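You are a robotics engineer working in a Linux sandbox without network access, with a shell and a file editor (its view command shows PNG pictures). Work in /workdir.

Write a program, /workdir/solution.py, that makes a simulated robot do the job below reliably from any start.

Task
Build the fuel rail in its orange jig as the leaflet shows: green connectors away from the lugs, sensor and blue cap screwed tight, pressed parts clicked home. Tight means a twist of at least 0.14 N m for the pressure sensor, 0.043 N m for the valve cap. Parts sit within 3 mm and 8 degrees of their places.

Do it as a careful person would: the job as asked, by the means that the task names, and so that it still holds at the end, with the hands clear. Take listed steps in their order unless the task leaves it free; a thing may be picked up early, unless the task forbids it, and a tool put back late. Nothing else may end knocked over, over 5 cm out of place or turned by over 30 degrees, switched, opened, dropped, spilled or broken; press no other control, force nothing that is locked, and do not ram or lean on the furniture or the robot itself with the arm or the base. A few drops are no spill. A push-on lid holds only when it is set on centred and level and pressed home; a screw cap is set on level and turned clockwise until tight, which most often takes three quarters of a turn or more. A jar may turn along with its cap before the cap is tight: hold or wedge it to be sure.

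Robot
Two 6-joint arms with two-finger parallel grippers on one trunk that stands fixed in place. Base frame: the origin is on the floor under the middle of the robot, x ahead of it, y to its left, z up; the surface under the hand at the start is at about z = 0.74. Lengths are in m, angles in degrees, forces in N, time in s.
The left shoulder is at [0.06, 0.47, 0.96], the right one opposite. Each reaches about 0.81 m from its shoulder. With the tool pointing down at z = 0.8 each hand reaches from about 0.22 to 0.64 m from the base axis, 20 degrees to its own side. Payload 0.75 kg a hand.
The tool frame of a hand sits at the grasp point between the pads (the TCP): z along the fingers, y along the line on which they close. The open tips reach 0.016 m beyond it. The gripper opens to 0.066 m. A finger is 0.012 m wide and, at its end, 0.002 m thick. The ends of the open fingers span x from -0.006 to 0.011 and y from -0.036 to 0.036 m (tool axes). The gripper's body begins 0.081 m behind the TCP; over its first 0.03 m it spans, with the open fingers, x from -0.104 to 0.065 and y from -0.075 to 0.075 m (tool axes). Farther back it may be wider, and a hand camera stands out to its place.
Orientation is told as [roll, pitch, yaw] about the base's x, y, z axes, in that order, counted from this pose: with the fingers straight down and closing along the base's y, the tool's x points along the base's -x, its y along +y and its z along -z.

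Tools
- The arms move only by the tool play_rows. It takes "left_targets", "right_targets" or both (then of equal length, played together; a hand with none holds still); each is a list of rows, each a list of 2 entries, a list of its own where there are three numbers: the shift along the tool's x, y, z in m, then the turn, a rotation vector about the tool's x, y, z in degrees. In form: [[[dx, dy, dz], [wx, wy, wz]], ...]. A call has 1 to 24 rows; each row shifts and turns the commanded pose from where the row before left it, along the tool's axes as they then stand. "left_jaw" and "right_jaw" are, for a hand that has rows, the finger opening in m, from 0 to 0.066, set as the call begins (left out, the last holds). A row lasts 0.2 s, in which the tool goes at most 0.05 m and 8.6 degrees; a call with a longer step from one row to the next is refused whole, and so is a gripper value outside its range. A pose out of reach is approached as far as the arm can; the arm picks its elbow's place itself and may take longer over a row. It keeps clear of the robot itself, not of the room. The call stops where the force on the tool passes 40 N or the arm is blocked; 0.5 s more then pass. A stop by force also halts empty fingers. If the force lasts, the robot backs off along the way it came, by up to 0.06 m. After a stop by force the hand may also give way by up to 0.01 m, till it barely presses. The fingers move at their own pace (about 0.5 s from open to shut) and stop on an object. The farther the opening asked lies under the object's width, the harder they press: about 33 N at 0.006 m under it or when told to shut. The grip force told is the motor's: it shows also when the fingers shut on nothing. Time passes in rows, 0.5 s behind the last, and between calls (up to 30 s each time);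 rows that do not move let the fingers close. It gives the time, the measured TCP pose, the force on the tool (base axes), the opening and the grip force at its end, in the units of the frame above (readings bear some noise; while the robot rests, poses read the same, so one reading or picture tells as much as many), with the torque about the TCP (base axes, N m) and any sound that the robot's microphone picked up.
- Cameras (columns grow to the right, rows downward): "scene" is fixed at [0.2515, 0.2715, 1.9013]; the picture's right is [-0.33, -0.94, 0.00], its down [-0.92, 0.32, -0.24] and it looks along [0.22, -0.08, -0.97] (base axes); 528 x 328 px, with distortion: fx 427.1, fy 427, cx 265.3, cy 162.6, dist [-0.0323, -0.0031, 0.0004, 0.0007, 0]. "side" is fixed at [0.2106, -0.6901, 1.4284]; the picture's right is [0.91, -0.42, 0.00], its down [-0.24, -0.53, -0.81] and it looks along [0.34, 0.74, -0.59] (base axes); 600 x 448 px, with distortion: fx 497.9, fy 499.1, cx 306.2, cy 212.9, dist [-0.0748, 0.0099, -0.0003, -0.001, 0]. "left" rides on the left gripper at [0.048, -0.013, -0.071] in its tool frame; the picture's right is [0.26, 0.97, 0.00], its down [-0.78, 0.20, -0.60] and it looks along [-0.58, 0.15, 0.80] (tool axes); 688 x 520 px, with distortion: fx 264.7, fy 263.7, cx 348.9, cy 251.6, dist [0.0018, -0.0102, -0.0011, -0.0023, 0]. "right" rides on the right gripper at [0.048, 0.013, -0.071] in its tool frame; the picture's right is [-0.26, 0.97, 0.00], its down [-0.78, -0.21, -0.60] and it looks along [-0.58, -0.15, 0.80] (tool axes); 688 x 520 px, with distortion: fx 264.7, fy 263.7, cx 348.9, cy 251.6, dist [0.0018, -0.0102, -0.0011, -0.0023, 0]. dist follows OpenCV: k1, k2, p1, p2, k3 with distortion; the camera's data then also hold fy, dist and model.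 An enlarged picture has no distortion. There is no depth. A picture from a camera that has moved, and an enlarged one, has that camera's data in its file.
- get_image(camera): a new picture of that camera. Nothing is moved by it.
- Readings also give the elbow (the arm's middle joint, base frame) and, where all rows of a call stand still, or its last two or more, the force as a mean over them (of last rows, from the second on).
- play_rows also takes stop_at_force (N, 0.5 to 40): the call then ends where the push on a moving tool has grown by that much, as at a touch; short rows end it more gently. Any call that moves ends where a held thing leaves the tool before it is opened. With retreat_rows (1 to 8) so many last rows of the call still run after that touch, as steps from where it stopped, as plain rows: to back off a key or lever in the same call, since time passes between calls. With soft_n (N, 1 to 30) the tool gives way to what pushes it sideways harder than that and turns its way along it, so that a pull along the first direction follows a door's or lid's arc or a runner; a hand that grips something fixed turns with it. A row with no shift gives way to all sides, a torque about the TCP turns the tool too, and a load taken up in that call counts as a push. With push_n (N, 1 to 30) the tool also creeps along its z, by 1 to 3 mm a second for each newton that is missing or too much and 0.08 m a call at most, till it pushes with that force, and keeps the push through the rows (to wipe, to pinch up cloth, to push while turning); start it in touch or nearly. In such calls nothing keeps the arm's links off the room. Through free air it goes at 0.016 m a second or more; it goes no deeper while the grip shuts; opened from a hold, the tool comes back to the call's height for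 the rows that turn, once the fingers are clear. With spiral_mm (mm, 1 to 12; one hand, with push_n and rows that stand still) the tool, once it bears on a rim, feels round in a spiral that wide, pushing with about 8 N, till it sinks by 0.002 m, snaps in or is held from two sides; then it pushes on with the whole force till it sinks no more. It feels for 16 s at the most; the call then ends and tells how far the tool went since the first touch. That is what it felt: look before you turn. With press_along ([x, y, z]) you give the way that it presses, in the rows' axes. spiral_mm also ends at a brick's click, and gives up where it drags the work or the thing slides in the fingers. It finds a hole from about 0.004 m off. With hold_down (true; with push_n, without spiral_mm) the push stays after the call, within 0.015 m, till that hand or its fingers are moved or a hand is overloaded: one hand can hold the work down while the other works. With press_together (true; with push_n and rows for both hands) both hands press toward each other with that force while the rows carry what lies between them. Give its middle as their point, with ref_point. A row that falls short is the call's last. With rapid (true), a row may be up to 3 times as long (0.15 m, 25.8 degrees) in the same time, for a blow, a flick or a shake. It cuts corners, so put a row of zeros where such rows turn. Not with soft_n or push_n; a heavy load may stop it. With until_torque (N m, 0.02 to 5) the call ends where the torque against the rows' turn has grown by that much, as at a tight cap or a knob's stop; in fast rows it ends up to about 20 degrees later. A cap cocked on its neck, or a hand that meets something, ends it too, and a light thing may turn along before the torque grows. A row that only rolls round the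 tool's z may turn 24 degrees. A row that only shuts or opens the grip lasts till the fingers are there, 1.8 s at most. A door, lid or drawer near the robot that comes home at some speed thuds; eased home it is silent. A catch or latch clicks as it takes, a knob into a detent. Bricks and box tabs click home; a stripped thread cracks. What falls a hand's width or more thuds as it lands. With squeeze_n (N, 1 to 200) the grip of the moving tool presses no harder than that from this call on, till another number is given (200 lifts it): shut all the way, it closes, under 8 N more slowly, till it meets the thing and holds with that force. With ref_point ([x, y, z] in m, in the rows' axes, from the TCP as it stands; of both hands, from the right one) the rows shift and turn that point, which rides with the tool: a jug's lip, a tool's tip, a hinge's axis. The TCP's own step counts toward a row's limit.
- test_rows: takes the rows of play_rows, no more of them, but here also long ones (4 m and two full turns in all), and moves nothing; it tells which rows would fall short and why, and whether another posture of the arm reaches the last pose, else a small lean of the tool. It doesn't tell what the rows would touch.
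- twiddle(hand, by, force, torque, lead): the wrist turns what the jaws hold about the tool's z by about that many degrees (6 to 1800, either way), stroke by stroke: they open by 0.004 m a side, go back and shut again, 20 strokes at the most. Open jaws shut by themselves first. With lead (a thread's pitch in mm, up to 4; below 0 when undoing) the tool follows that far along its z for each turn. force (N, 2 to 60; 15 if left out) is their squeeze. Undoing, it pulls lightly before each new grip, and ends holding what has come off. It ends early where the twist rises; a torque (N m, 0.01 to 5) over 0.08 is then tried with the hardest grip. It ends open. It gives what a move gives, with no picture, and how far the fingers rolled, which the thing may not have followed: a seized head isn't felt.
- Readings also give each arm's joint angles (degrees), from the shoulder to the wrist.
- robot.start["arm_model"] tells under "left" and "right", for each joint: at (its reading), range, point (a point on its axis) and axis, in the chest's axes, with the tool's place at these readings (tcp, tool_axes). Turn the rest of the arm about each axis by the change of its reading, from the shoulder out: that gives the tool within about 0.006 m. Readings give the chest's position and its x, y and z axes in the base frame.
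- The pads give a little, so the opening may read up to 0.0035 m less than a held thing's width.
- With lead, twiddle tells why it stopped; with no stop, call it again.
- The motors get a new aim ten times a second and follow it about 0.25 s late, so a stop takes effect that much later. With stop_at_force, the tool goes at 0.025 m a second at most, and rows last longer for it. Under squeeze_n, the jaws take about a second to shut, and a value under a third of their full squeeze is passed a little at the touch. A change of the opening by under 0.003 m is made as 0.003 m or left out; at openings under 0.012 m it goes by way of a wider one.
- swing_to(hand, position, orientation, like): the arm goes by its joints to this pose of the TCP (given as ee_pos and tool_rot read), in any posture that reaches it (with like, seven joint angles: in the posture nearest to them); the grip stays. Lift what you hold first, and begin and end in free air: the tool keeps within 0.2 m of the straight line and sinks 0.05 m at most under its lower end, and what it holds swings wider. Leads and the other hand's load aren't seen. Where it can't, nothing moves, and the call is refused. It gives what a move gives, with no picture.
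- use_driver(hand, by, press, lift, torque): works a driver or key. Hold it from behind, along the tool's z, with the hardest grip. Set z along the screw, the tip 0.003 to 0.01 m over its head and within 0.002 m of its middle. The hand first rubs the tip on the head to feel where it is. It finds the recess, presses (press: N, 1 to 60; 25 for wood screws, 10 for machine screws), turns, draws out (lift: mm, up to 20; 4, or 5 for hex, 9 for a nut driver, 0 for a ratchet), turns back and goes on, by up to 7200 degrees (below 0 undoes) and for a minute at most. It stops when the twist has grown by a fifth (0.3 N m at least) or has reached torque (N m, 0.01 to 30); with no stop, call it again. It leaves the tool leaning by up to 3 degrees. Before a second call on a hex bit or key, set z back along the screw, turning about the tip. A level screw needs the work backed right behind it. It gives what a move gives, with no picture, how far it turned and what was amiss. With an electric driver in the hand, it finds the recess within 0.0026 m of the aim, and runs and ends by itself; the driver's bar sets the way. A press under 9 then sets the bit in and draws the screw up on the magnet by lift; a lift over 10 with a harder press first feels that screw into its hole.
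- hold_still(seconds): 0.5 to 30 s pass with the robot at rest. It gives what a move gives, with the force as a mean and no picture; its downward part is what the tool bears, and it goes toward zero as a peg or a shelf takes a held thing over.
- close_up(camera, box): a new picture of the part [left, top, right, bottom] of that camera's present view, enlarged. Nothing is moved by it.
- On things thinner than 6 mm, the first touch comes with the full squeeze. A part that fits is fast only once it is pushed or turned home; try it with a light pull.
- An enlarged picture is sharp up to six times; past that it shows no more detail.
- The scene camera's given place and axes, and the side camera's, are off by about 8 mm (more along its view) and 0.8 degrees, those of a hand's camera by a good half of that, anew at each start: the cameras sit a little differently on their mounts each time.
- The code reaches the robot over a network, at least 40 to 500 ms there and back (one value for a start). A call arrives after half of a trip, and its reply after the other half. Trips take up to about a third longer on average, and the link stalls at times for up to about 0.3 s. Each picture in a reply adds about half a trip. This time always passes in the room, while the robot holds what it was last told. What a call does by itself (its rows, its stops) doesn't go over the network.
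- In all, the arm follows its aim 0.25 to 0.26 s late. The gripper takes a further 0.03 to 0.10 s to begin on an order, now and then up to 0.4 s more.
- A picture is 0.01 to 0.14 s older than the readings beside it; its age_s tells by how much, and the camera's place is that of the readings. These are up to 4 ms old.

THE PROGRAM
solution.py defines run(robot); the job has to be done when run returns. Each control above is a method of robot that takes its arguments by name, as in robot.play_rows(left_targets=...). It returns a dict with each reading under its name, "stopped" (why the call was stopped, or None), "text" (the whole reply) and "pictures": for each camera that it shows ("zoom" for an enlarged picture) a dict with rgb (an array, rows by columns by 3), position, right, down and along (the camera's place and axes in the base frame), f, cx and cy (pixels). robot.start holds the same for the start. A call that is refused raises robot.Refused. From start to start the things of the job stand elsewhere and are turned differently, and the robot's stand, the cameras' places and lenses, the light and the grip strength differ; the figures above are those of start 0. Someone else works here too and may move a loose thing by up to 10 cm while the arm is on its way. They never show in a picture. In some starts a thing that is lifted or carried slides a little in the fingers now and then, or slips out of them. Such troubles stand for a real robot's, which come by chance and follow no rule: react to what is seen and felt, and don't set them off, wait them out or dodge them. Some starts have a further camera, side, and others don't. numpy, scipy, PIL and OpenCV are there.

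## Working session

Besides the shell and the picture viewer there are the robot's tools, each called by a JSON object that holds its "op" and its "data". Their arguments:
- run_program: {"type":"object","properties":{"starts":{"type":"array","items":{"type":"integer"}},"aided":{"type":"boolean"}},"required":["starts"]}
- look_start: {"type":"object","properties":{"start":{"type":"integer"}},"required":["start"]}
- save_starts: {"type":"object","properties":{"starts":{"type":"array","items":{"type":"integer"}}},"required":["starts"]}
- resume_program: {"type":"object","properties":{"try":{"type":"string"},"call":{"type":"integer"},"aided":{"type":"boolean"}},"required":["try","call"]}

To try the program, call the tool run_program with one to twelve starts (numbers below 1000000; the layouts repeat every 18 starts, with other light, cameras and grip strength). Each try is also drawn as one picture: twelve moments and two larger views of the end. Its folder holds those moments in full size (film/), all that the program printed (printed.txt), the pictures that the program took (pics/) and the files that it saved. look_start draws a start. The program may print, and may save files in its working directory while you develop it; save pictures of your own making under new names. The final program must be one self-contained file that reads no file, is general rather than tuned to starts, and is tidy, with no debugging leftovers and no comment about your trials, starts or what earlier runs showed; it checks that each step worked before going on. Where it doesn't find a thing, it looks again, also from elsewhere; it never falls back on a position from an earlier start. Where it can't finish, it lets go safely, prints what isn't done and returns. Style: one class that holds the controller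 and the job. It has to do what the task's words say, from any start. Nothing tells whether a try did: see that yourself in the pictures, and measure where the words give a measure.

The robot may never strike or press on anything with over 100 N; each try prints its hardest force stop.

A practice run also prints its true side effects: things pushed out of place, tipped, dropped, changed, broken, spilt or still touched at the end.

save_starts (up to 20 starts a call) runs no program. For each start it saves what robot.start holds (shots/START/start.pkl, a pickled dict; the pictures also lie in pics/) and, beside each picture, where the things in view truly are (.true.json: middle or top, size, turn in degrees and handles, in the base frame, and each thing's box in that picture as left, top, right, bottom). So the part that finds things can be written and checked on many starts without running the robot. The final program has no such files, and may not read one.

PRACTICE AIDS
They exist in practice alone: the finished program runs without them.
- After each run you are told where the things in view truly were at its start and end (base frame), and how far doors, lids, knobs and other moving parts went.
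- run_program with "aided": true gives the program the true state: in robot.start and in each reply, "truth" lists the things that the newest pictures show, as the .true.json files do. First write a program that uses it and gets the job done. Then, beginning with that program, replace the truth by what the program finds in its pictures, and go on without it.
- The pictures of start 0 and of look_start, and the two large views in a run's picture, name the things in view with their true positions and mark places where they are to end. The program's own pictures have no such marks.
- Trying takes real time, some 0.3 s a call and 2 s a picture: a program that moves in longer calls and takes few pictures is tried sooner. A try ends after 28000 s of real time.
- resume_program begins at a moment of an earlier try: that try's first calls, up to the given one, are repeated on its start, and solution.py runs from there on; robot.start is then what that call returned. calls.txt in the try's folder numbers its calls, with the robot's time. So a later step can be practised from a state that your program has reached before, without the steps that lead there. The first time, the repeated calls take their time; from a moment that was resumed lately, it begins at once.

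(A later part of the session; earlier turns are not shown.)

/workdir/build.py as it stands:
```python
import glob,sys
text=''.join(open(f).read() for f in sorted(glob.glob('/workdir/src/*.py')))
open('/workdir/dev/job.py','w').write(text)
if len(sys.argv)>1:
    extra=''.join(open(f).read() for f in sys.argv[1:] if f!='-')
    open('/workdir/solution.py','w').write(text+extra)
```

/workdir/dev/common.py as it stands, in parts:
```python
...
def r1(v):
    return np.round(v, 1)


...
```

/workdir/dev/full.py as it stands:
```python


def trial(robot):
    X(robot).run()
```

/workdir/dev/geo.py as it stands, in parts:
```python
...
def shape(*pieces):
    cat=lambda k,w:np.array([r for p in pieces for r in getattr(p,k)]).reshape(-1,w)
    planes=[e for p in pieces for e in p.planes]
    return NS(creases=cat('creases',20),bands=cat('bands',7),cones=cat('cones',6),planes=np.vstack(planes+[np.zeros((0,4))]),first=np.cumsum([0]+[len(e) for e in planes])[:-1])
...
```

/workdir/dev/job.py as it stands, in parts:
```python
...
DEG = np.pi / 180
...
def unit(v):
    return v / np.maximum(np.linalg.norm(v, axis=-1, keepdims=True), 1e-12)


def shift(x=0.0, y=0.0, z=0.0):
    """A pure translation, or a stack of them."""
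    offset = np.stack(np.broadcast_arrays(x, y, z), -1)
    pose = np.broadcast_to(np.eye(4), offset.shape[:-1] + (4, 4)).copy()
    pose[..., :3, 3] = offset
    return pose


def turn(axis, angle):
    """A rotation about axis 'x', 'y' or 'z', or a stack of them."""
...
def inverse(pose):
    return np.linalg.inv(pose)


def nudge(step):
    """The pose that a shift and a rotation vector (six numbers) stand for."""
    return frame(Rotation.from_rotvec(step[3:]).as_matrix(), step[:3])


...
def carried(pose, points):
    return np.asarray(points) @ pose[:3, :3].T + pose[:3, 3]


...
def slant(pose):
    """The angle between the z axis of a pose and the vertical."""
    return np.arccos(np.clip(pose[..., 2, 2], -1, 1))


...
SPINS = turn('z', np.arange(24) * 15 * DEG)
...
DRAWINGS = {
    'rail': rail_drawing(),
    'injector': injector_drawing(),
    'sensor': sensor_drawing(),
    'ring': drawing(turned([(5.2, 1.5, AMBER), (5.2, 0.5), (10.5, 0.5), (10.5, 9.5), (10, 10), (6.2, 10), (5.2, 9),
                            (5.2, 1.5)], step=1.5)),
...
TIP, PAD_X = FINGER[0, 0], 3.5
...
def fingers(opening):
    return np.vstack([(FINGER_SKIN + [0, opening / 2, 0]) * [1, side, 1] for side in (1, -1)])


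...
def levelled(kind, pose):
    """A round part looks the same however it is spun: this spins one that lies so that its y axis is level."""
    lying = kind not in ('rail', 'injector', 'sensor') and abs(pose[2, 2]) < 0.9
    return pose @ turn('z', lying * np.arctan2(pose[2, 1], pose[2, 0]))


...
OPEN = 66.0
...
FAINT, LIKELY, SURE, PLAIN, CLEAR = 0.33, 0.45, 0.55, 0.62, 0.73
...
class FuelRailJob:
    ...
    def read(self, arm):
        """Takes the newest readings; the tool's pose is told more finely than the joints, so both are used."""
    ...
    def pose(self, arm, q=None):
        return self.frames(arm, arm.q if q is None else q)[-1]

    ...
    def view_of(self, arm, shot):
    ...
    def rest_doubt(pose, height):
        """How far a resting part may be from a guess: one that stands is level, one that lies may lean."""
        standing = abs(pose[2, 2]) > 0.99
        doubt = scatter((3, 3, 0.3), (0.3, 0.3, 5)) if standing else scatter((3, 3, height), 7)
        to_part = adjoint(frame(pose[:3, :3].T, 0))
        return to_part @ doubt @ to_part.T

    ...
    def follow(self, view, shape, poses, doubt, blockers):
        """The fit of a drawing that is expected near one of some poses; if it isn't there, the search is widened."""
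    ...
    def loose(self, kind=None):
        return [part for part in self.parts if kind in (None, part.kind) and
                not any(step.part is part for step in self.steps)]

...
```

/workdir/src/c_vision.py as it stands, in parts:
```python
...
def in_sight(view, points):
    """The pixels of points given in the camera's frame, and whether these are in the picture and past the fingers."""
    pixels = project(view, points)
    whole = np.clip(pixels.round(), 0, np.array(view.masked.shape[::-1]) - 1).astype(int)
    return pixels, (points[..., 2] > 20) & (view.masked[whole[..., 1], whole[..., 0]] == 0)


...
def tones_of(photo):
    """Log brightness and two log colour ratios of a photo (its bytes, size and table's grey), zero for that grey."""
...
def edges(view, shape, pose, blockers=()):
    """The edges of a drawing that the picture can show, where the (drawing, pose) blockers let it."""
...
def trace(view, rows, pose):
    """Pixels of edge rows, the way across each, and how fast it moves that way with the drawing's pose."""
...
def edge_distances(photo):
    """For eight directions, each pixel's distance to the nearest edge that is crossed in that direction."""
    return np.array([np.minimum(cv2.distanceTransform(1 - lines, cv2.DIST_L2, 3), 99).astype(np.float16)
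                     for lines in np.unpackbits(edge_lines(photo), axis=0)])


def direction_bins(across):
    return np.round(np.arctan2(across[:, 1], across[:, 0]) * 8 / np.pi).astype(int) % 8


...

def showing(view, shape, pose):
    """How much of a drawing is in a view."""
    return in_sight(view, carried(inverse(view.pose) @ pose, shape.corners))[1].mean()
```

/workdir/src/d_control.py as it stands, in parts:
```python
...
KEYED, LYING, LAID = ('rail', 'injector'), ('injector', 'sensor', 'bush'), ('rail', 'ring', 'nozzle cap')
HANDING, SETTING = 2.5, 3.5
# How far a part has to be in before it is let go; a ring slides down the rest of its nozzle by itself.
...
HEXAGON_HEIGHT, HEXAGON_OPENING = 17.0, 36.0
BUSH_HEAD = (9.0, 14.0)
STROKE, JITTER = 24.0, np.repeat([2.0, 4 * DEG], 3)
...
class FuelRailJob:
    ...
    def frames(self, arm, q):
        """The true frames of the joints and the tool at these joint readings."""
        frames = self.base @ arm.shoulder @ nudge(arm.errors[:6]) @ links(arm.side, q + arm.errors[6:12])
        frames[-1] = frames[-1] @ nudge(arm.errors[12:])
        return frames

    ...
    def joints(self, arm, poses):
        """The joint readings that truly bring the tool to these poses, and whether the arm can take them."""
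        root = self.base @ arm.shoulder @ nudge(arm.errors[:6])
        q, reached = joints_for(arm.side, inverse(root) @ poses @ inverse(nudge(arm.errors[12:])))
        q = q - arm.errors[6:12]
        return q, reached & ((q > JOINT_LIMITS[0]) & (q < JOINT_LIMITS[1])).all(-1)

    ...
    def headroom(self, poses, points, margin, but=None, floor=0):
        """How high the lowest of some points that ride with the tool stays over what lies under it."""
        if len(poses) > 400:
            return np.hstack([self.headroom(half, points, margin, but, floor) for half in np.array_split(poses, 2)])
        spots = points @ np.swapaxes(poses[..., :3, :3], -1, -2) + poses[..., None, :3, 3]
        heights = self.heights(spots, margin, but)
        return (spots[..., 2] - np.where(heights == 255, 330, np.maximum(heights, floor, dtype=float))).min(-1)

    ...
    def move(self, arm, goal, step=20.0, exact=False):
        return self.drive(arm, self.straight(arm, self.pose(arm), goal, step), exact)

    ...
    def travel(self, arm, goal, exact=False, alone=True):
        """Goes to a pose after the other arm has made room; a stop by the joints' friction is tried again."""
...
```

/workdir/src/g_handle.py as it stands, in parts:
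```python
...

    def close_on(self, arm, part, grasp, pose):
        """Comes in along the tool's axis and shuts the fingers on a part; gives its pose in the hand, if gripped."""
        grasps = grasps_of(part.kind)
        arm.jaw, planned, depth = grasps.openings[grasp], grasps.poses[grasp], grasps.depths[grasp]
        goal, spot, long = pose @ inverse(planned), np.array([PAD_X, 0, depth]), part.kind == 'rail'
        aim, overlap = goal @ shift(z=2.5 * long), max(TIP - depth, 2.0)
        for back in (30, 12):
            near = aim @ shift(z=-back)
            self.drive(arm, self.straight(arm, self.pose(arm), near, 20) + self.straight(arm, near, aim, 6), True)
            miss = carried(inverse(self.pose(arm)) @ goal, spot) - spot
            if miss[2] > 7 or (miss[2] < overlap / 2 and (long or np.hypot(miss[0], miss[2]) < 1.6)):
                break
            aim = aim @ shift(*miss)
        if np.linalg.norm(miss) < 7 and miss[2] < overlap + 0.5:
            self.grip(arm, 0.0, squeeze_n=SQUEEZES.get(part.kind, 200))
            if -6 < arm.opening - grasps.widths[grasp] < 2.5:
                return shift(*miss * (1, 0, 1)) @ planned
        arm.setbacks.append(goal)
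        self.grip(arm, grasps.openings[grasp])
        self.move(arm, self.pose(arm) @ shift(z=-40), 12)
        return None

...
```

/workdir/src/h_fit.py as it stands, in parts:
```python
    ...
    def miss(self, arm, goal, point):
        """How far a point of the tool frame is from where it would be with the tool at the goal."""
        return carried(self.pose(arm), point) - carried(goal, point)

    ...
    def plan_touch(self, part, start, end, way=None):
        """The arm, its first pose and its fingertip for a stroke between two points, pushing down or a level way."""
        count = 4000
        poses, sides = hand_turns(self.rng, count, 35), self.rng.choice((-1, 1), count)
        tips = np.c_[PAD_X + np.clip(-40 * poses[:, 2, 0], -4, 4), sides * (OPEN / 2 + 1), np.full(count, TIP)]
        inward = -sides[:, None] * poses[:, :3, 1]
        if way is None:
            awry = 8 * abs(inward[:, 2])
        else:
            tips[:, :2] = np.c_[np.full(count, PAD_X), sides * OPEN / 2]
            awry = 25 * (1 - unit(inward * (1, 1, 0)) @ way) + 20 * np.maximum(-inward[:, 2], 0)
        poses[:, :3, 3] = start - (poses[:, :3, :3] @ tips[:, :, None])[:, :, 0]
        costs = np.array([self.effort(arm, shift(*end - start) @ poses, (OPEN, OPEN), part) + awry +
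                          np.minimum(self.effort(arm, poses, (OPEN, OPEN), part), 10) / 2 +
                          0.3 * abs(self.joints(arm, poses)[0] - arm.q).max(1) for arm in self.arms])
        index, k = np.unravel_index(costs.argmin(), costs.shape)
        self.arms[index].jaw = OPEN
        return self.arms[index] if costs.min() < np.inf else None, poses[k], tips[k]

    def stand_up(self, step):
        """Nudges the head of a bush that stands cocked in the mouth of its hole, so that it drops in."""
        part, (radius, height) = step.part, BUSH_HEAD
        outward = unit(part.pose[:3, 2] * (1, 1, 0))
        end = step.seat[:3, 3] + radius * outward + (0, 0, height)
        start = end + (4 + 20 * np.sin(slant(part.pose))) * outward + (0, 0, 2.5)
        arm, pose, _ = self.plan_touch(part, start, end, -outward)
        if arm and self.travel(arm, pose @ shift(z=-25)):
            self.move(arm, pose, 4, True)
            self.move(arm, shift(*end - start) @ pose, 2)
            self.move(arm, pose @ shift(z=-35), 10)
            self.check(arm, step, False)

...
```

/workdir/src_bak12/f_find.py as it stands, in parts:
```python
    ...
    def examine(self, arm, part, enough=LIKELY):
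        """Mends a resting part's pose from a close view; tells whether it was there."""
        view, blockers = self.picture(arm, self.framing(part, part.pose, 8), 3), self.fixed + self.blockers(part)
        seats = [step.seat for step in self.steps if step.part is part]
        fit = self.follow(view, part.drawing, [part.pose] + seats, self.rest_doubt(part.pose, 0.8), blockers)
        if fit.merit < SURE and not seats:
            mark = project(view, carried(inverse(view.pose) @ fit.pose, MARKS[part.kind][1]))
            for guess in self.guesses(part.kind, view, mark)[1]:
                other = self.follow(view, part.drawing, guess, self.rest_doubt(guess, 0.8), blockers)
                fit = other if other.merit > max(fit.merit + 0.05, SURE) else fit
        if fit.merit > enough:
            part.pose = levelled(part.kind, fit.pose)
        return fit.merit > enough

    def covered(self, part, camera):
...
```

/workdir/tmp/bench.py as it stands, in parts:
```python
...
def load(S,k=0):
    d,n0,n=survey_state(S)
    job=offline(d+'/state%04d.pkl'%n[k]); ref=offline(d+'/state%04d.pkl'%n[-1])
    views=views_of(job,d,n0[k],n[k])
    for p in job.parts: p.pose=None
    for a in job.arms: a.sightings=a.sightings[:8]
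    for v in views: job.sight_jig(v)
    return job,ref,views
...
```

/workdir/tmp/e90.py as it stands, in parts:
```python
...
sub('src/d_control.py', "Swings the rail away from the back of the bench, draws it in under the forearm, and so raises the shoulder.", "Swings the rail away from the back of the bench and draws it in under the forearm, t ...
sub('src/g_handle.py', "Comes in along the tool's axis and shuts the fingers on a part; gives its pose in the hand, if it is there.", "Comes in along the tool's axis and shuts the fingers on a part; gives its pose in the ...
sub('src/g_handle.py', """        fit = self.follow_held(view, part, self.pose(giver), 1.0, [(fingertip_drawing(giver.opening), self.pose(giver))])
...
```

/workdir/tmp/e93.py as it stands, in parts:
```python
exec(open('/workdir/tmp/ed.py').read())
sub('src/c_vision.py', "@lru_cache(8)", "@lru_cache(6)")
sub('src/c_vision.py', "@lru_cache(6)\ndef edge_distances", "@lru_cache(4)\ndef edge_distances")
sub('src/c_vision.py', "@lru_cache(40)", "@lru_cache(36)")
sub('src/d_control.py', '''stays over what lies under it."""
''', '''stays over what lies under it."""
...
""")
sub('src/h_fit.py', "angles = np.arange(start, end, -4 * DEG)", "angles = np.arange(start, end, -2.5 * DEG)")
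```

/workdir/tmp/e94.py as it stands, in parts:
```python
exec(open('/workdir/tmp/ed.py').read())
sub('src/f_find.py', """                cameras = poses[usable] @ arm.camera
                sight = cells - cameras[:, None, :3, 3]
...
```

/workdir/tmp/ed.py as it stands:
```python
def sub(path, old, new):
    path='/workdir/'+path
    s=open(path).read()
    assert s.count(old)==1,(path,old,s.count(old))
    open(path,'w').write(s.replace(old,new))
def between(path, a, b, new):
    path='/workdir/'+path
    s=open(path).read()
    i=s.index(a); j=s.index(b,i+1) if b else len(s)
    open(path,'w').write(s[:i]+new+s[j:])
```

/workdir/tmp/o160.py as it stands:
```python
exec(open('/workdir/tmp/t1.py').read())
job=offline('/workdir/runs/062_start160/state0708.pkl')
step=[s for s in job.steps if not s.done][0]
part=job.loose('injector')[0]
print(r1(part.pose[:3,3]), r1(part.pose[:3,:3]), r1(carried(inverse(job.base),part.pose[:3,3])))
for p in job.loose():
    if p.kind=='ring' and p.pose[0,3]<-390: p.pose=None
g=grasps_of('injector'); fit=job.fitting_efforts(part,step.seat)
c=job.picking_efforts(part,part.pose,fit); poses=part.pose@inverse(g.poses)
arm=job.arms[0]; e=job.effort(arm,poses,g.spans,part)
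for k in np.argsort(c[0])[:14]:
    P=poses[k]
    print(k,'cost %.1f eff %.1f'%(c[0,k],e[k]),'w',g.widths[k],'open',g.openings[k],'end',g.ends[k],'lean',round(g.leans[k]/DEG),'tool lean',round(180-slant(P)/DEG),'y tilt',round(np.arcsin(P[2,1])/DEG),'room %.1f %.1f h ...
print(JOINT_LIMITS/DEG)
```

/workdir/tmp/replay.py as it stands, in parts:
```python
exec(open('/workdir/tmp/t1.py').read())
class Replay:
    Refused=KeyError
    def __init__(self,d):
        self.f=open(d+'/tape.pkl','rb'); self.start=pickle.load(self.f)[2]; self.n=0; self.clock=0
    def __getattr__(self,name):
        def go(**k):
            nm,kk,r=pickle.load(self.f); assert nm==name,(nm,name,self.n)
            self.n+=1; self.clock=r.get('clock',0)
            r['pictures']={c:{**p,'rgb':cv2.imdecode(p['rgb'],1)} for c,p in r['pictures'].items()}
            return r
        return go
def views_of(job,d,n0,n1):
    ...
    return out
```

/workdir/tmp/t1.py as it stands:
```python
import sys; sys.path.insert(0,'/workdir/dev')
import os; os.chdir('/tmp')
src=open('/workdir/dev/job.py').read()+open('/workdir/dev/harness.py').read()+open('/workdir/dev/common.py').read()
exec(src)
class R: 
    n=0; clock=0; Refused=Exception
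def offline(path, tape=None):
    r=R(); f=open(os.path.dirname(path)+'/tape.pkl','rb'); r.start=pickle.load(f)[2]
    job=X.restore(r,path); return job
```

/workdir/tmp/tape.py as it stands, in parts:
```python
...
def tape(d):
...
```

```bash
cd /workdir; cp -r src src_bak12 2>/dev/null; python3 - <<'E'
exec(open('/workdir/tmp/ed.py').read())
sub('src/c_vision.py','''def showing(view, shape, pose):''','''def bore_shown(view, shape, pose, blockers):
    """The share of the rim of a cap's bore that a view bears out; a half where it shows too little to tell."""
    rows = edges(view, shape, pose, blockers)
    rows = rows[(np.linalg.norm(rows[:, :2], axis=1) < 5.5) & (rows[:, 2] < 1)]
    eye = carried(inverse(pose), view.pose[:3, 3])
    if len(rows) < 12 or unit(eye)[2] > -0.4:
        return 0.5
    pixels, across, _ = trace(view, rows, pose)
    column, row = pixels.round().astype(int).T
    return np.mean(edge_distances(view.photo)[direction_bins(across), row, column] < 0.6 * view.focal / np.linalg.norm(eye))


def showing(view, shape, pose):''')
E
python3 build.py >/dev/null; cat > tmp/caps.py <<'E'
exec(open('/workdir/tmp/replay.py').read())
import glob,re,sys
for d in sorted(glob.glob('/workdir/runs/'+sys.argv[1])):
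    lines=open(d+'/log.txt').read().splitlines(); wants={}
    for a,b in zip(lines,lines[1:]+['']):
        m=re.match(r'#(\d+) .* take (\w+ cap) \[(.*)\] tilt (\d+)',a); m2=re.match(r'#(\d+) .*follow (\w+ cap)',b)
        if m and m2: wants[int(m2[1])]=(m[2],np.array(m[3].split(),float),int(m[4]))
    if not wants: continue
    f=open(d+'/tape.pkl','rb'); pickle.load(f); sts=sorted(glob.glob(d+'/state*.pkl')); last=None; out=[]
    for n in range(1,max(wants)+1):
        nm,k,r=pickle.load(f)
        if nm!='close_up': last=r
        if n in wants:
            kind,at,tilt=wants[n]
            job=offline([s for s in sts if int(s[-8:-4])<=n][-1]); job.reading=last
            for a in job.arms: job.read(a)
            shot=r['pictures']['zoom']; shot['rgb']=cv2.imdecode(shot['rgb'],1)
            v=job.view_of(job.arms[k['camera']=='right'],shot); shape=DRAWINGS[kind]
            c=[p for p in job.loose(kind) if p.pose is not None and np.linalg.norm(p.pose[:3,3]-at)<4]
            if c: pose=c[0].pose
            elif tilt<3: pose=shift(*at)
            else: continue
            fit=job.follow(v,shape,[pose],job.rest_doubt(pose,0.8),job.fixed)
            if fit.merit<LIKELY: continue
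            turned=fit.pose@shift(*shape.middle)@turn('y',np.pi)@shift(*-shape.middle)
            out.append('%s%d t%d %.2f/%.2f'%(kind[0],n,tilt,bore_shown(v,shape,fit.pose,job.fixed),bore_shown(v,shape,turned,job.fixed)))
    print(d[-8:],' | '.join(out),flush=True)
E
(timeout 280 python3 tmp/caps.py '062_*' > tmp/c1.txt 2>&1 &) ; timeout 280 python3 tmp/caps.py '06[01]_*' > tmp/c2.txt 2>&1; cat tmp/c1.txt tmp/c2.txt
```

```text
start157 i159 t0 0.50/0.00 | v261 t0 0.50/0.00 | n844 t0 0.50/0.00 | n868 t0 0.50/0.86 | n883 t0 0.50/0.00 | n907 t0 0.50/0.90 | n921 t0 0.50/0.00 | n947 t0 0.50/0.76 | n961 t0 0.50/0.00
start158 i194 t0 0.50/0.00 | v242 t0 0.50/0.00 | n872 t0 0.50/0.19 | n901 t0 0.50/0.00 | n914 t0 0.50/0.24 | n940 t0 0.50/0.00 | n954 t0 0.50/0.29 | n981 t0 0.50/0.00 | n993 t0 0.50/0.33
start159 i154 t0 0.50/0.00 | v222 t0 0.50/0.00 | v236 t0 0.50/0.00 | n867 t0 0.50/0.19 | n890 t0 0.50/0.00 | n910 t0 0.50/0.00 | n934 t0 0.50/0.00
start160 i164 t0 0.50/0.20 | v215 t0 0.50/0.00
start161 i148 t0 0.50/0.95 | v196 t0 0.50/0.63 | n793 t0 0.50/0.05 | n896 t0 0.50/0.95 | n920 t0 0.50/0.95 | n947 t0 0.50/0.00 | n964 t0 0.50/1.00 | n987 t0 0.50/0.00 | n1004 t0 0.50/0.90
start162 i157 t0 0.50/0.00 | v217 t0 0.50/0.00 | v234 t0 0.50/0.00 | n829 t0 0.50/0.00 | n856 t0 0.50/0.00 | n881 t0 0.50/0.00 | n905 t0 0.50/0.14 | n920 t0 0.50/0.24
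start166 i161 t0 0.50/0.00 | v210 t0 0.50/0.00 | n801 t0 0.50/0.00 | n826 t0 0.50/0.00 | n855 t0 0.50/0.00 | n883 t0 0.50/0.05 | n897 t0 0.50/0.00
start167 i159 t0 0.50/0.00 | v227 t0 0.50/0.00 | v244 t0 0.50/0.00 | n851 t0 0.50/0.00 | n873 t0 0.50/0.05 | n898 t0 0.50/0.00 | n921 t0 0.50/0.00 | n935 t0 0.50/0.00
start168 i155 t0 0.50/0.00 | v203 t0 0.50/0.05 | n773 t0 0.50/0.67 | n793 t0 0.50/0.71 | n807 t0 0.50/0.57 | n834 t0 0.50/0.90 | n849 t0 0.50/0.33 | n875 t0 0.50/0.81 | n890 t0 0.50/0.43
start170 i174 t0 0.50/0.00 | v227 t0 0.50/0.11 | v243 t0 0.50/0.00 | v328 t0 0.50/0.05 | n883 t0 0.50/0.86 | n908 t0 0.50/0.86 | n930 t0 0.50/0.81 | n958 t0 0.50/0.19 | n976 t0 0.50/0.62
start171 i170 t0 0.50/0.00 | v229 t0 0.50/0.00 | v243 t0 0.50/0.21
start172 i213 t0 0.50/0.00 | v269 t0 0.50/0.00 | n861 t0 0.50/0.90 | n875 t0 0.50/0.00 | n900 t0 0.50/0.90 | n915 t0 0.50/0.00 | n941 t0 0.50/0.76 | n954 t0 0.50/0.00 | n976 t180 0.95/0.50 | n1032 t0 0.50/0.95 | n1080 t0 0.50/0.95 | n1131 t0 0.50/0.90
start128 i172 t0 0.50/0.05 | v250 t0 0.50/0.00 | v264 t0 0.50/0.00 | n885 t0 0.50/0.14 | n908 t0 0.50/0.24 | n930 t0 0.50/0.10 | n947 t0 0.50/0.81 | n969 t0 0.50/0.05 | n984 t0 0.50/0.62
start129 i151 t0 0.50/0.00 | v199 t0 0.50/0.00 | n808 t0 0.50/0.00 | n829 t0 0.50/0.00 | n845 t0 0.50/0.10 | n871 t0 0.50/0.00 | n885 t0 0.50/0.05 | n912 t0 0.50/0.05 | n927 t0 0.50/0.05
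start130 i161 t0 0.50/0.00 | v210 t0 0.50/0.21 | n844 t0 0.50/0.67 | n911 t0 0.50/0.00 | n945 t0 0.50/0.52 | n969 t0 0.50/0.33 | n983 t0 0.50/0.62 | n1010 t90 0.50/0.50
start131 i154 t0 0.50/0.05 | v253 t0 0.50/0.00 | v268 t0 0.50/0.05 | n917 t0 0.50/0.76 | n942 t0 0.50/0.67 | n964 t0 0.50/0.14 | n985 t0 0.50/0.67 | n999 t0 0.50/0.14
start132 i157 t0 0.50/0.00 | v205 t0 0.50/0.00
start133 i145 t0 0.50/0.20 | v211 t0 0.50/0.21 | v225 t0 0.50/0.00 | n855 t0 0.50/0.00 | n875 t0 0.50/0.00 | n895 t0 0.50/0.00 | n912 t0 0.50/0.62 | n938 t0 0.50/0.48 | n955 t0 0.50/0.81
start135 i173 t0 0.50/0.90
start136 i196 t0 0.50/0.00 | v243 t0 0.50/0.00 | n824 t0 0.50/0.10 | n838 t0 0.50/0.19 | n869 t0 0.50/0.10 | n883 t0 0.50/0.00 | n905 t0 0.50/0.00 | n918 t0 0.50/0.14 | n941 t0 0.50/0.24 | n957 t0 0.50/0.10
start137 i140 t0 0.50/0.85 | v201 t0 0.50/0.47 | v216 t0 0.50/0.16 | n836 t0 0.50/0.52 | n864 t0 0.50/0.57 | n895 t0 0.50/0.43 | n922 t0 0.50/0.52 | n937 t0 0.50/0.81
start138 i167 t0 0.50/0.00 | v222 t0 0.50/0.00 | n837 t0 0.50/0.00 | n863 t0 0.50/0.00 | n877 t0 0.50/0.24 | n903 t0 0.50/0.00 | n917 t0 0.50/0.05 | n944 t0 0.50/0.00 | n960 t0 0.50/0.19
start139 i159 t0 0.50/0.50 | v210 t0 0.50/0.05 | n859 t0 0.50/0.71 | n882 t0 0.50/0.00 | n897 t0 0.50/0.95 | n921 t0 0.50/0.00 | n938 t0 0.50/0.86 | n969 t0 0.50/0.00 | n985 t0 0.50/0.90
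start144 i157 t0 0.50/0.00 | v207 t0 0.50/0.00 | v221 t0 0.50/0.00 | n805 t0 0.50/0.05 | n830 t0 0.50/0.10 | n852 t0 0.50/0.10 | n876 t0 0.50/0.19 | n893 t0 0.50/0.00
start145 i169 t0 0.50/0.00 | v230 t0 0.50/0.00 | n868 t0 0.50/0.24 | n889 t0 0.50/0.57 | n903 t0 0.50/0.00 | n926 t0 0.50/0.38 | n940 t0 0.50/0.19 | n970 t0 0.50/0.43 | n986 t0 0.50/0.10
start146 i163 t0 0.50/0.15 | v231 t0 0.50/0.21 | v248 t0 0.50/0.00 | n862 t0 0.50/0.00 | n887 t0 0.50/0.00 | n908 t0 0.50/0.05 | n923 t0 0.50/0.57 | n951 t0 0.50/0.00 | n966 t0 0.50/0.57
start147 i164 t0 0.50/0.00 | v221 t0 0.50/0.00 | n865 t0 0.50/0.00 | n884 t0 0.50/0.10 | n901 t0 0.50/0.00 | n929 t0 0.50/0.19 | n943 t0 0.50/0.00 | n969 t0 0.50/0.19 | n983 t0 0.50/0.00
start148 i144 t0 0.50/0.00 | v196 t0 0.50/0.00 | n918 t0 0.50/0.14 | n942 t0 0.50/0.05 | n965 t0 0.50/0.10 | n979 t0 0.50/0.10 | n1004 t0 0.50/0.05 | n1021 t0 0.50/0.14
start149 i160 t0 0.50/0.00 | v231 t0 0.50/0.00 | v248 t0 0.50/0.00 | n885 t0 0.50/0.00 | n910 t0 0.50/0.00 | n934 t0 0.50/0.00 | n969 t0 0.50/0.00 | n983 t0 0.50/0.00
start150 i149 t0 0.50/0.20 | v198 t0 0.50/0.21 | n785 t0 0.50/0.05 | n808 t0 0.50/0.48 | n823 t0 0.50/0.81 | n850 t0 0.50/0.71 | n867 t0 0.50/0.90 | n890 t0 0.50/0.52 | n904 t0 0.50/0.90
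start151 i142 t0 0.50/0.00 | v205 t0 0.50/0.00 | v219 t0 0.50/0.00 | n805 t0 0.50/0.00 | n829 t0 0.50/0.00 | n851 t0 0.50/0.00 | n865 t0 0.50/0.00 | n887 t0 0.50/0.62 | n904 t0 0.50/0.00
start152 i179 t0 0.50/0.00 | v229 t0 0.50/0.00 | v245 t0 0.50/0.00 | v297 t0 0.50/0.00 | n972 t0 0.50/0.10 | n993 t0 0.50/0.00 | n1014 t0 0.50/0.67 | n1038 t0 0.50/0.00 | n1055 t0 0.50/0.05
start153 i180 t0 0.50/0.00 | v260 t0 0.50/0.00 | v276 t0 0.50/0.00
start154 i192 t0 0.50/0.00 | i255 t0 0.50/0.00 | i437 t1 0.50/0.00
start155 i142 t0 0.50/0.05 | v191 t0 0.50/0.00 | v206 t0 0.50/0.00 | n755 t0 0.50/0.29 | n777 t0 0.50/0.43 | n802 t0 0.50/0.43 | n823 t0 0.50/0.43 | n840 t0 0.50/0.38
start156 i177 t0 0.50/0.00 | v222 t0 0.50/0.00 | n909 t0 0.50/0.00 | n939 t0 0.50/0.00 | n956 t0 0.50/0.00 | n979 t0 0.50/0.00 | n996 t0 0.50/0.05 | n1019 t0 0.50/0.00 | n1036 t0 0.50/0.00
```

```bash
cd /workdir; python3 - <<'E'
exec(open('/workdir/tmp/ed.py').read())
between('src/c_vision.py','def bore_shown(','def showing(','''def bore_shade(view, pose):
    """How much darker the bore of a cap looks than the rim round it; nothing where its mouth isn't in view."""
    to_camera, circle = inverse(view.pose) @ pose, SPINS[:, :3, 0]
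    (inner, open_inner), (outer, open_outer) = [in_sight(view, carried(to_camera, radius * circle))
                                                for radius in (3.0, 5.9)]
    if unit(inverse(to_camera)[:3, 3])[2] > -0.45 or np.mean(open_inner & open_outer) < 0.7:
        return np.nan
    light = cv2.remap(tones_of(view.photo), np.float32([outer, inner]), None, cv2.INTER_LINEAR)[..., 0]
    return np.median((light[0] - light[1])[open_inner & open_outer])


''')
E
grep -n -B2 -A3 "def showing" src/c_vision.py; python3 build.py >/dev/null; sed -i "s|out.append('%s%d t%d.*|out.append('%s%d%s %.2f'%(kind[0],n,' t%d'%tilt if tilt else '',np.nan_to_num(bore_shade(v,fit.pose))+np.nan_to_num(bore_shade(v,turned))))|" tmp/caps.py; (timeout 280 python3 tmp/caps.py '06[02]_*' > tmp/c1.txt 2>&1 &) ; timeout 280 python3 tmp/caps.py '0[56][19]_*' > tmp/c2.txt 2>&1; sleep 3; cat tmp/c1.txt tmp/c2.txt | tr '|' '\n' | awk '{v=$NF; if (v>0.06||v<-0.06) print}' | head -40; cat tmp/c1.txt tmp/c2.txt | tr '|' '\n' | wc -l; grep 172 tmp/c1.txt
```

```text
310-
311-
312:def showing(view, shape, pose):
313-    """How much of a drawing is in a view."""
314-    return in_sight(view, carried(inverse(view.pose) @ pose, shape.corners))[1].mean()
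 n1032 0.92 
 n1080 0.91 
 n1131 0.90
379
start128 i172 0.00 | v250 0.00 | v264 -0.01 | n885 0.02 | n908 0.03 | n930 0.01 | n947 0.01 | n969 0.01 | n984 0.01
start172 i213 -0.00 | v269 0.01 | n861 0.02 | n875 0.01 | n900 0.02 | n915 0.01 | n941 0.02 | n954 0.00 | n976 t180 0.01 | n1032 0.92 | n1080 0.91 | n1131 0.90
```

```bash
cd /workdir; python3 - <<'E'
exec(open('/workdir/tmp/ed.py').read())
between('src/c_vision.py','def bore_shade(','def showing(','''def right_way_round(view, shape, pose):
    """A cap's outline is alike at both ends: the end in view is its mouth if it is darker within than at its rim."""
    turned = pose @ shift(*2 * shape.middle) @ turn('y', np.pi)
    facing = unit(carried(inverse(pose), view.pose[:3, 3]) - shape.middle)[2]
    gaping, shut = (turned, pose) if facing > 0 else (pose, turned)
    circles = np.multiply.outer((5.9, 3.0), SPINS[:, :3, 0])
    pixels, shown = in_sight(view, carried(inverse(view.pose) @ gaping, circles))
    if abs(facing) < 0.5 or shown.mean() < 0.9:
        return pose
    rim, bore = cv2.remap(tones_of(view.photo), np.float32(pixels), None, cv2.INTER_LINEAR)[..., 0]
    return gaping if np.median(rim - bore) > 0.2 else shut


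''')
sub('src/f_find.py','''        if fit.merit > enough:
            part.pose = levelled(part.kind, fit.pose)
        return fit.merit > enough''','''        if fit.merit > enough:
            pose = right_way_round(view, part.drawing, fit.pose) if part.kind in CAPS else fit.pose
            part.pose = levelled(part.kind, pose)
        return fit.merit > enough''')
sub('src/d_control.py','''HANDING, SETTING = 2.5, 3.5''','''CAPS = ('inlet cap', 'valve cap', 'nozzle cap')
HANDING, SETTING = 2.5, 3.5''')
sub('src/d_control.py','BUSH_HEAD = (9.0, 14.0)','BUSH_HEAD = (9.0, 12.0)')
sub('src/g_handle.py','''    def close_on(self, arm, part, grasp, pose):''','''    def off_the_stop(self, arm, pose, spot):
        """Leans a tool pose outward about a spot of the tool frame, as far as keeps the shoulder clear of its stop."""
        q = self.joints(arm, pose)[0]
        lean = -1.7 * max(q[1] - 68 * DEG, 0) * self.frames(arm, q)[1, :3, 1] @ pose[:3, :3]
        return pose @ shift(*spot) @ nudge(np.r_[0, 0, 0, lean]) @ shift(*-spot)

    def close_on(self, arm, part, grasp, pose):''')
sub('src/g_handle.py','''        arm.jaw, planned, depth = grasps.openings[grasp], grasps.poses[grasp], grasps.depths[grasp]
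        goal, spot, long = pose @ inverse(planned), np.array([PAD_X, 0, depth]), part.kind == 'rail'
        aim, overlap = goal @ shift(z=2.5 * long), max(TIP - depth, 2.0)''','''        arm.jaw, planned, depth = grasps.openings[grasp], pose @ inverse(grasps.poses[grasp]), grasps.depths[grasp]
        spot, long = np.array([PAD_X, 0, depth]), part.kind == 'rail'
        goal = self.off_the_stop(arm, planned, spot)
        aim, overlap = goal @ shift(z=2.5 * long), max(TIP - depth, 2.0)''')
sub('src/g_handle.py','''                return shift(*miss * (1, 0, 1)) @ planned
        arm.setbacks.append(goal)''','''                return shift(*miss * (1, 0, 1)) @ inverse(goal) @ pose
        arm.setbacks.append(planned)''')
sub('src/h_fit.py','''        """Nudges the head of a bush that stands cocked in the mouth of its hole, so that it drops in."""''','''        """Nudges a bush that stands cocked in the mouth of its hole, below the rim of its head, so that it drops in."""''')
sub('src/h_fit.py','''outward + (0, 0, 2.5)
        arm, pose, _ = self.plan_touch(part, start, end, -outward)
        if arm and self.travel(arm, pose @ shift(z=-25)):
            self.move(arm, pose, 4, True)
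''','''outward + (0, 0, 0.5)
        arm, pose, tip = self.plan_touch(part, start, end, -outward)
        if arm and self.travel(arm, pose @ shift(z=-25)):
            self.move(arm, pose, 4, True)
            excess = self.miss(arm, pose, tip)[2]
            if excess > 2:
                self.move(arm, shift(z=-excess / 2) @ pose, 2, True)
''')
E
python3 build.py >/dev/null; cat >> tmp/o160.py <<'E'
for k in (2473,2649):
    spot=np.array([PAD_X,0,g.depths[k]]); P=shift(z=-1)@poses[k]@shift(z=3); Q=job.off_the_stop(arm,P,spot)
    print(r1(job.joints(arm,P)[0]/DEG),r1(job.joints(arm,Q)[0]/DEG),r1(carried(P,spot)-carried(Q,spot)),180-slant(Q)/DEG)
E
python3 tmp/o160.py | tail -2; cat > tmp/o171b.py <<'E'
exec(open('/workdir/tmp/t1.py').read())
import glob
for d,n in (('062_start171',490),('062_start162',471),('062_start167',489),('061_start153',525),('060_start144',469),('061_start149',510)):
    d='/workdir/runs/'+d
    job=offline([s for s in sorted(glob.glob(d+'/state*.pkl')) if int(s[-8:-4])<=n][-1]); step=[s for s in job.steps if not s.done][0]
    part=job.loose('bush')[0]; step.part=part
    part.pose=step.seat@shift(3.6,0,4)@turn('y',-27*DEG)
    outward=unit(part.pose[:3,2]*(1,1,0)); res=[]
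    for h,up in ((14,2.5),(12,0.5)):
        end=step.seat[:3,3]+9*outward+(0,0,h); start=end+13*outward+(0,0,up)
        arm,pose,tip=job.plan_touch(part,start,end,-outward)
        E=shift(*end-start)@pose
        res.append(None if arm is None else (arm.name,r1(pose[:3,2]),r1(pose[:3,1]),r1(job.joints(arm,E)[0]/DEG),r1(job.headroom(E,fingers(66),1,part)),r1(job.headroom(pose,fingers(66),1,part))))
    print(d[-8:],*res,sep='\n   ')
E
python3 tmp/o171b.py; sed -i "s|out.append('%s%d%s %.2f'.*|out.append('%s%d t%d>%d'%(kind[0],n,tilt,round(slant(right_way_round(v,shape,fit.pose))/DEG)))|" tmp/caps.py; python3 tmp/caps.py '062_start17*'
```

```text
[29.2 69.9 41.6 -4.  29.4 98.5] [29.2 68.3 46.7 -3.5 22.6 98. ] [0. 0. 0.] 45.4964391025419
[ 30.1  70.2  40.9  -6.2  28.8 -78.8] [ 30.1  68.3  46.8  -6.5  21.1 -78.5] [0. 0. 0.] 45.9514245339449
start171
   ('left', array([ 0.3,  0.4, -0.9]), array([-0.9,  0.1, -0.3]), array([47.8, 57.1, 50.6, -5.4, 42.3, 43.3]), np.float64(4.4), np.float64(1.6))
   ('left', array([ 0.3,  0.3, -0.9]), array([-0.9,  0.1, -0.3]), array([47.5, 58.6, 47.3, -4.5, 45.1, 46.4]), np.float64(2.6), np.float64(-1.9))
start162
   ('left', array([ 0.4,  0.3, -0.9]), array([-0.9,  0.1, -0.4]), array([44.5, 58.7, 46.2,  7.2, 48. , 32.4]), np.float64(4.8), np.float64(3.7))
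   ('left', array([ 0.4,  0.3, -0.9]), array([-0.9,  0.1, -0.4]), array([44.5, 57.9, 48.5,  7.1, 45.3, 35.2]), np.float64(2.7), np.float64(-0.9))
start167
   ('left', array([ 0.3,  0.3, -0.9]), array([-0.9, -0.1, -0.4]), array([44.9, 61.1, 40.9,  3.1, 52.2, 47.7]), np.float64(5.0), np.float64(2.8))
   ('left', array([ 0.3,  0.5, -0.8]), array([-0.9,  0. , -0.4]), array([ 48.2,  54.6,  57.3, -12.3,  34.8,  56.4]), np.float64(2.0), np.float64(-4.9))
start153
   ('left', array([ 0.3,  0.3, -0.9]), array([-1. ,  0.1, -0.3]), array([46.9, 62.3, 38.5, -1.4, 54.3, 38. ]), np.float64(4.9), np.float64(6.0))
   ('left', array([ 0.3,  0.3, -0.9]), array([-1. ,  0.2, -0.3]), array([47.5, 61.1, 41.7, -3.7, 51.2, 39.3]), np.float64(2.3), np.float64(1.3))
start144
   ('left', array([ 0.4,  0.3, -0.9]), array([-0.9, -0.1, -0.4]), array([44.1, 58.8, 46.1,  6.4, 46.8, 48.2]), np.float64(5.1), np.float64(1.7))
   ('left', array([ 0.4,  0.3, -0.9]), array([ 0.9, -0.1,  0.4]), array([  45.7,   57. ,   50.5,    4.4,   44.1, -144.5]), np.float64(1.2), np.float64(-5.1))
start149
   ('left', array([ 0.3,  0.4, -0.9]), array([-1. ,  0.1, -0.3]), array([47.3, 60. , 43.8, -5.2, 49.7, 46.9]), np.float64(4.6), np.float64(2.6))
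   ('left', array([ 0.4,  0.2, -0.9]), array([-0.9,  0.2, -0.3]), array([44.5, 60.5, 42.6,  6.7, 51.9, 31.2]), np.float64(2.8), np.float64(5.0))
start170 i174 t0>0 | v227 t0>0 | v243 t0>0 | v328 t0>0 | n883 t0>0 | n908 t0>0 | n930 t0>0 | n958 t0>0 | n976 t0>0
start171 i170 t0>0 | v229 t0>0 | v243 t0>0
start172 i213 t0>0 | v269 t0>0 | n861 t0>0 | n875 t0>0 | n900 t0>0 | n915 t0>0 | n941 t0>0 | n954 t0>0 | n976 t180>0 | n1032 t0>180 | n1080 t0>180 | n1131 t0>180
```

```bash
cd /workdir; python3 - <<'E'
exec(open('/workdir/tmp/ed.py').read())
sub('src/h_fit.py','''        count = 4000
        poses, sides''','''        count, worst = (4000, 10) if way is None else (12000, 40)
        poses, sides''')
sub('src/h_fit.py','(OPEN, OPEN), part), 10) / 2 +','(OPEN, OPEN), part), worst) / 2 +')
sub('src/h_fit.py','''        """Nudges a bush that stands cocked in the mouth of its hole, below the rim of its head, so that it drops in."""''','''        """Nudges a bush that stands cocked in its hole's mouth, below the rim of its head, so that it drops in."""''')
E
python3 build.py >/dev/null; time python3 tmp/o171b.py | awk 'NR%3!=2'
```

```text
start171
   ('left', array([ 0.4,  0.2, -0.9]), array([-0.9,  0.2, -0.4]), array([43.7, 61.2, 41.4, 11.2, 52.8, 26.9]), np.float64(3.0), np.float64(7.2))
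start162
   ('left', array([ 0.4,  0.2, -0.9]), array([-0.9,  0.2, -0.3]), array([44.9, 62. , 39.4,  5.8, 54.6, 29.3]), np.float64(2.3), np.float64(3.3))
start167
   ('left', array([ 0.3,  0.3, -0.9]), array([-0.9, -0.1, -0.3]), array([46.3, 62.2, 39. , -2.6, 53.3, 53.4]), np.float64(2.9), np.float64(1.0))
start153
   ('left', array([ 0.4,  0.2, -0.9]), array([-0.9,  0.2, -0.3]), array([45.1, 60.5, 42.7,  5.9, 51. , 30.7]), np.float64(2.9), np.float64(7.1))
start144
   ('left', array([ 0.3,  0.2, -0.9]), array([-0.9,  0.2, -0.3]), array([45.2, 61.6, 40.3,  4.2, 53.6, 32.3]), np.float64(2.1), np.float64(5.5))
start149
   ('left', array([ 0.3,  0.3, -0.9]), array([-0.7,  0.7, -0.1]), array([46. , 56.4, 52.2,  3.9, 46.3, -0.1]), np.float64(2.5), np.float64(9.9))
real	0m6.353s
user	0m6.253s
sys	0m0.300s
```

```bash
cd /workdir; python3 - <<'E'
exec(open('/workdir/tmp/ed.py').read())
sub('src/h_fit.py','(4 + 20 * np.sin(slant(part.pose)))','(3 + 15 * np.sin(slant(part.pose)))')
sub('src/h_fit.py','awry = 25 * (1 - unit','awry = 40 * (1 - unit')
E
python3 build.py >/dev/null; sed -i 's/start=end+13\*outward/start=end+9.8*outward/' tmp/o171b.py; python3 tmp/o171b.py | awk 'NR%3!=2'; (python3 tmp/sim.py 3 > tmp/s3.txt 2>&1 &); timeout 400 python3 tmp/sim.py 10 | tail -3; sleep 5; tail -3 tmp/s3.txt
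```

```text
start171
   ('left', array([ 0.4,  0.2, -0.9]), array([-0.9,  0.2, -0.4]), array([43.7, 61.2, 41.4, 11.2, 52.8, 26.9]), np.float64(3.0), np.float64(7.5))
start162
   ('left', array([ 0.4,  0.2, -0.9]), array([-0.9,  0.2, -0.3]), array([44.9, 62. , 39.4,  5.8, 54.6, 29.3]), np.float64(2.3), np.float64(2.8))
start167
   ('left', array([ 0.3,  0.3, -0.9]), array([-0.9, -0.1, -0.3]), array([46.3, 62.2, 39. , -2.6, 53.3, 53.4]), np.float64(2.9), np.float64(1.0))
start153
   ('left', array([ 0.4,  0.2, -0.9]), array([-0.9,  0.2, -0.3]), array([45.1, 60.5, 42.7,  5.9, 51. , 30.7]), np.float64(2.9), np.float64(4.1))
start144
   ('left', array([ 0.3,  0.2, -0.9]), array([-0.9,  0.2, -0.3]), array([45.2, 61.6, 40.3,  4.2, 53.6, 32.3]), np.float64(2.1), np.float64(2.6))
start149
   ('left', array([ 0.3,  0.3, -0.9]), array([-0.9,  0.1, -0.3]), array([45.9, 59. , 46.2,  0.3, 47.4, 41.7]), np.float64(2.6), np.float64(0.1))
AttributeError: 'types.SimpleNamespace' object has no attribute 'focal'


AttributeError: 'types.SimpleNamespace' object has no attribute 'focal'
```

```bash
cd /workdir; grep -n "^class\|^def \|^exec\|^[a-z_]* *=" tmp/sim.py | head -20
```

```text
3:exec(open('/workdir/tmp/bench.py').read())
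6:def real(S):
8:class Sim(FuelRailJob):
90:def layout(seed):
```

```bash
cd /workdir; sed -i '3a right_way_round=lambda view,shape,pose: pose' tmp/sim.py; (python3 tmp/sim.py 3 > tmp/s3.txt 2>&1 &); timeout 500 python3 tmp/sim.py 10 | tail -3; sleep 15; tail -3 tmp/s3.txt; python3 build.py dev/harness.py dev/common.py dev/full.py; awk 'length>120' dev/job.py | head -3; df -h /workdir | tail -1
```

```text
10 OK 129s grips 40 rail 2 asides 3 [] ['r [56, 57, 56, 8, 29, -12](10.82)->[38, 57, 60, 18, 105, -161] load 9.05 roll 6 max 6 n37', 'r [38, 57, 60, 18, 105, -161](9.05)->[37, 28, 88, 19, 100, -152] load 7.17 roll 0 max 6 n13', 'seat r [31, 45, 70, 0, 66, -44] 9.26'] 
3 OK 103s grips 36 rail 1 asides 1 ['limit travel [ 26.  55.  32.  46. 126.  76.]'] ['r [56, 55, 56, 8, 42, -11](10.58)->[54, 55, 58, -2, 108, 161] load 9.06 roll 12 max 12 n44', 'r [54, 55, 58, -2, 108, 161](9.06)->[53, 28, 95, -17, 82, 148] load 7.12 roll 0 max 12 n13', 'seat r [36, 30, 106, 20, 17, -24] 7.91'] 
/dev/vda        252G   24G   58G  29% /
```

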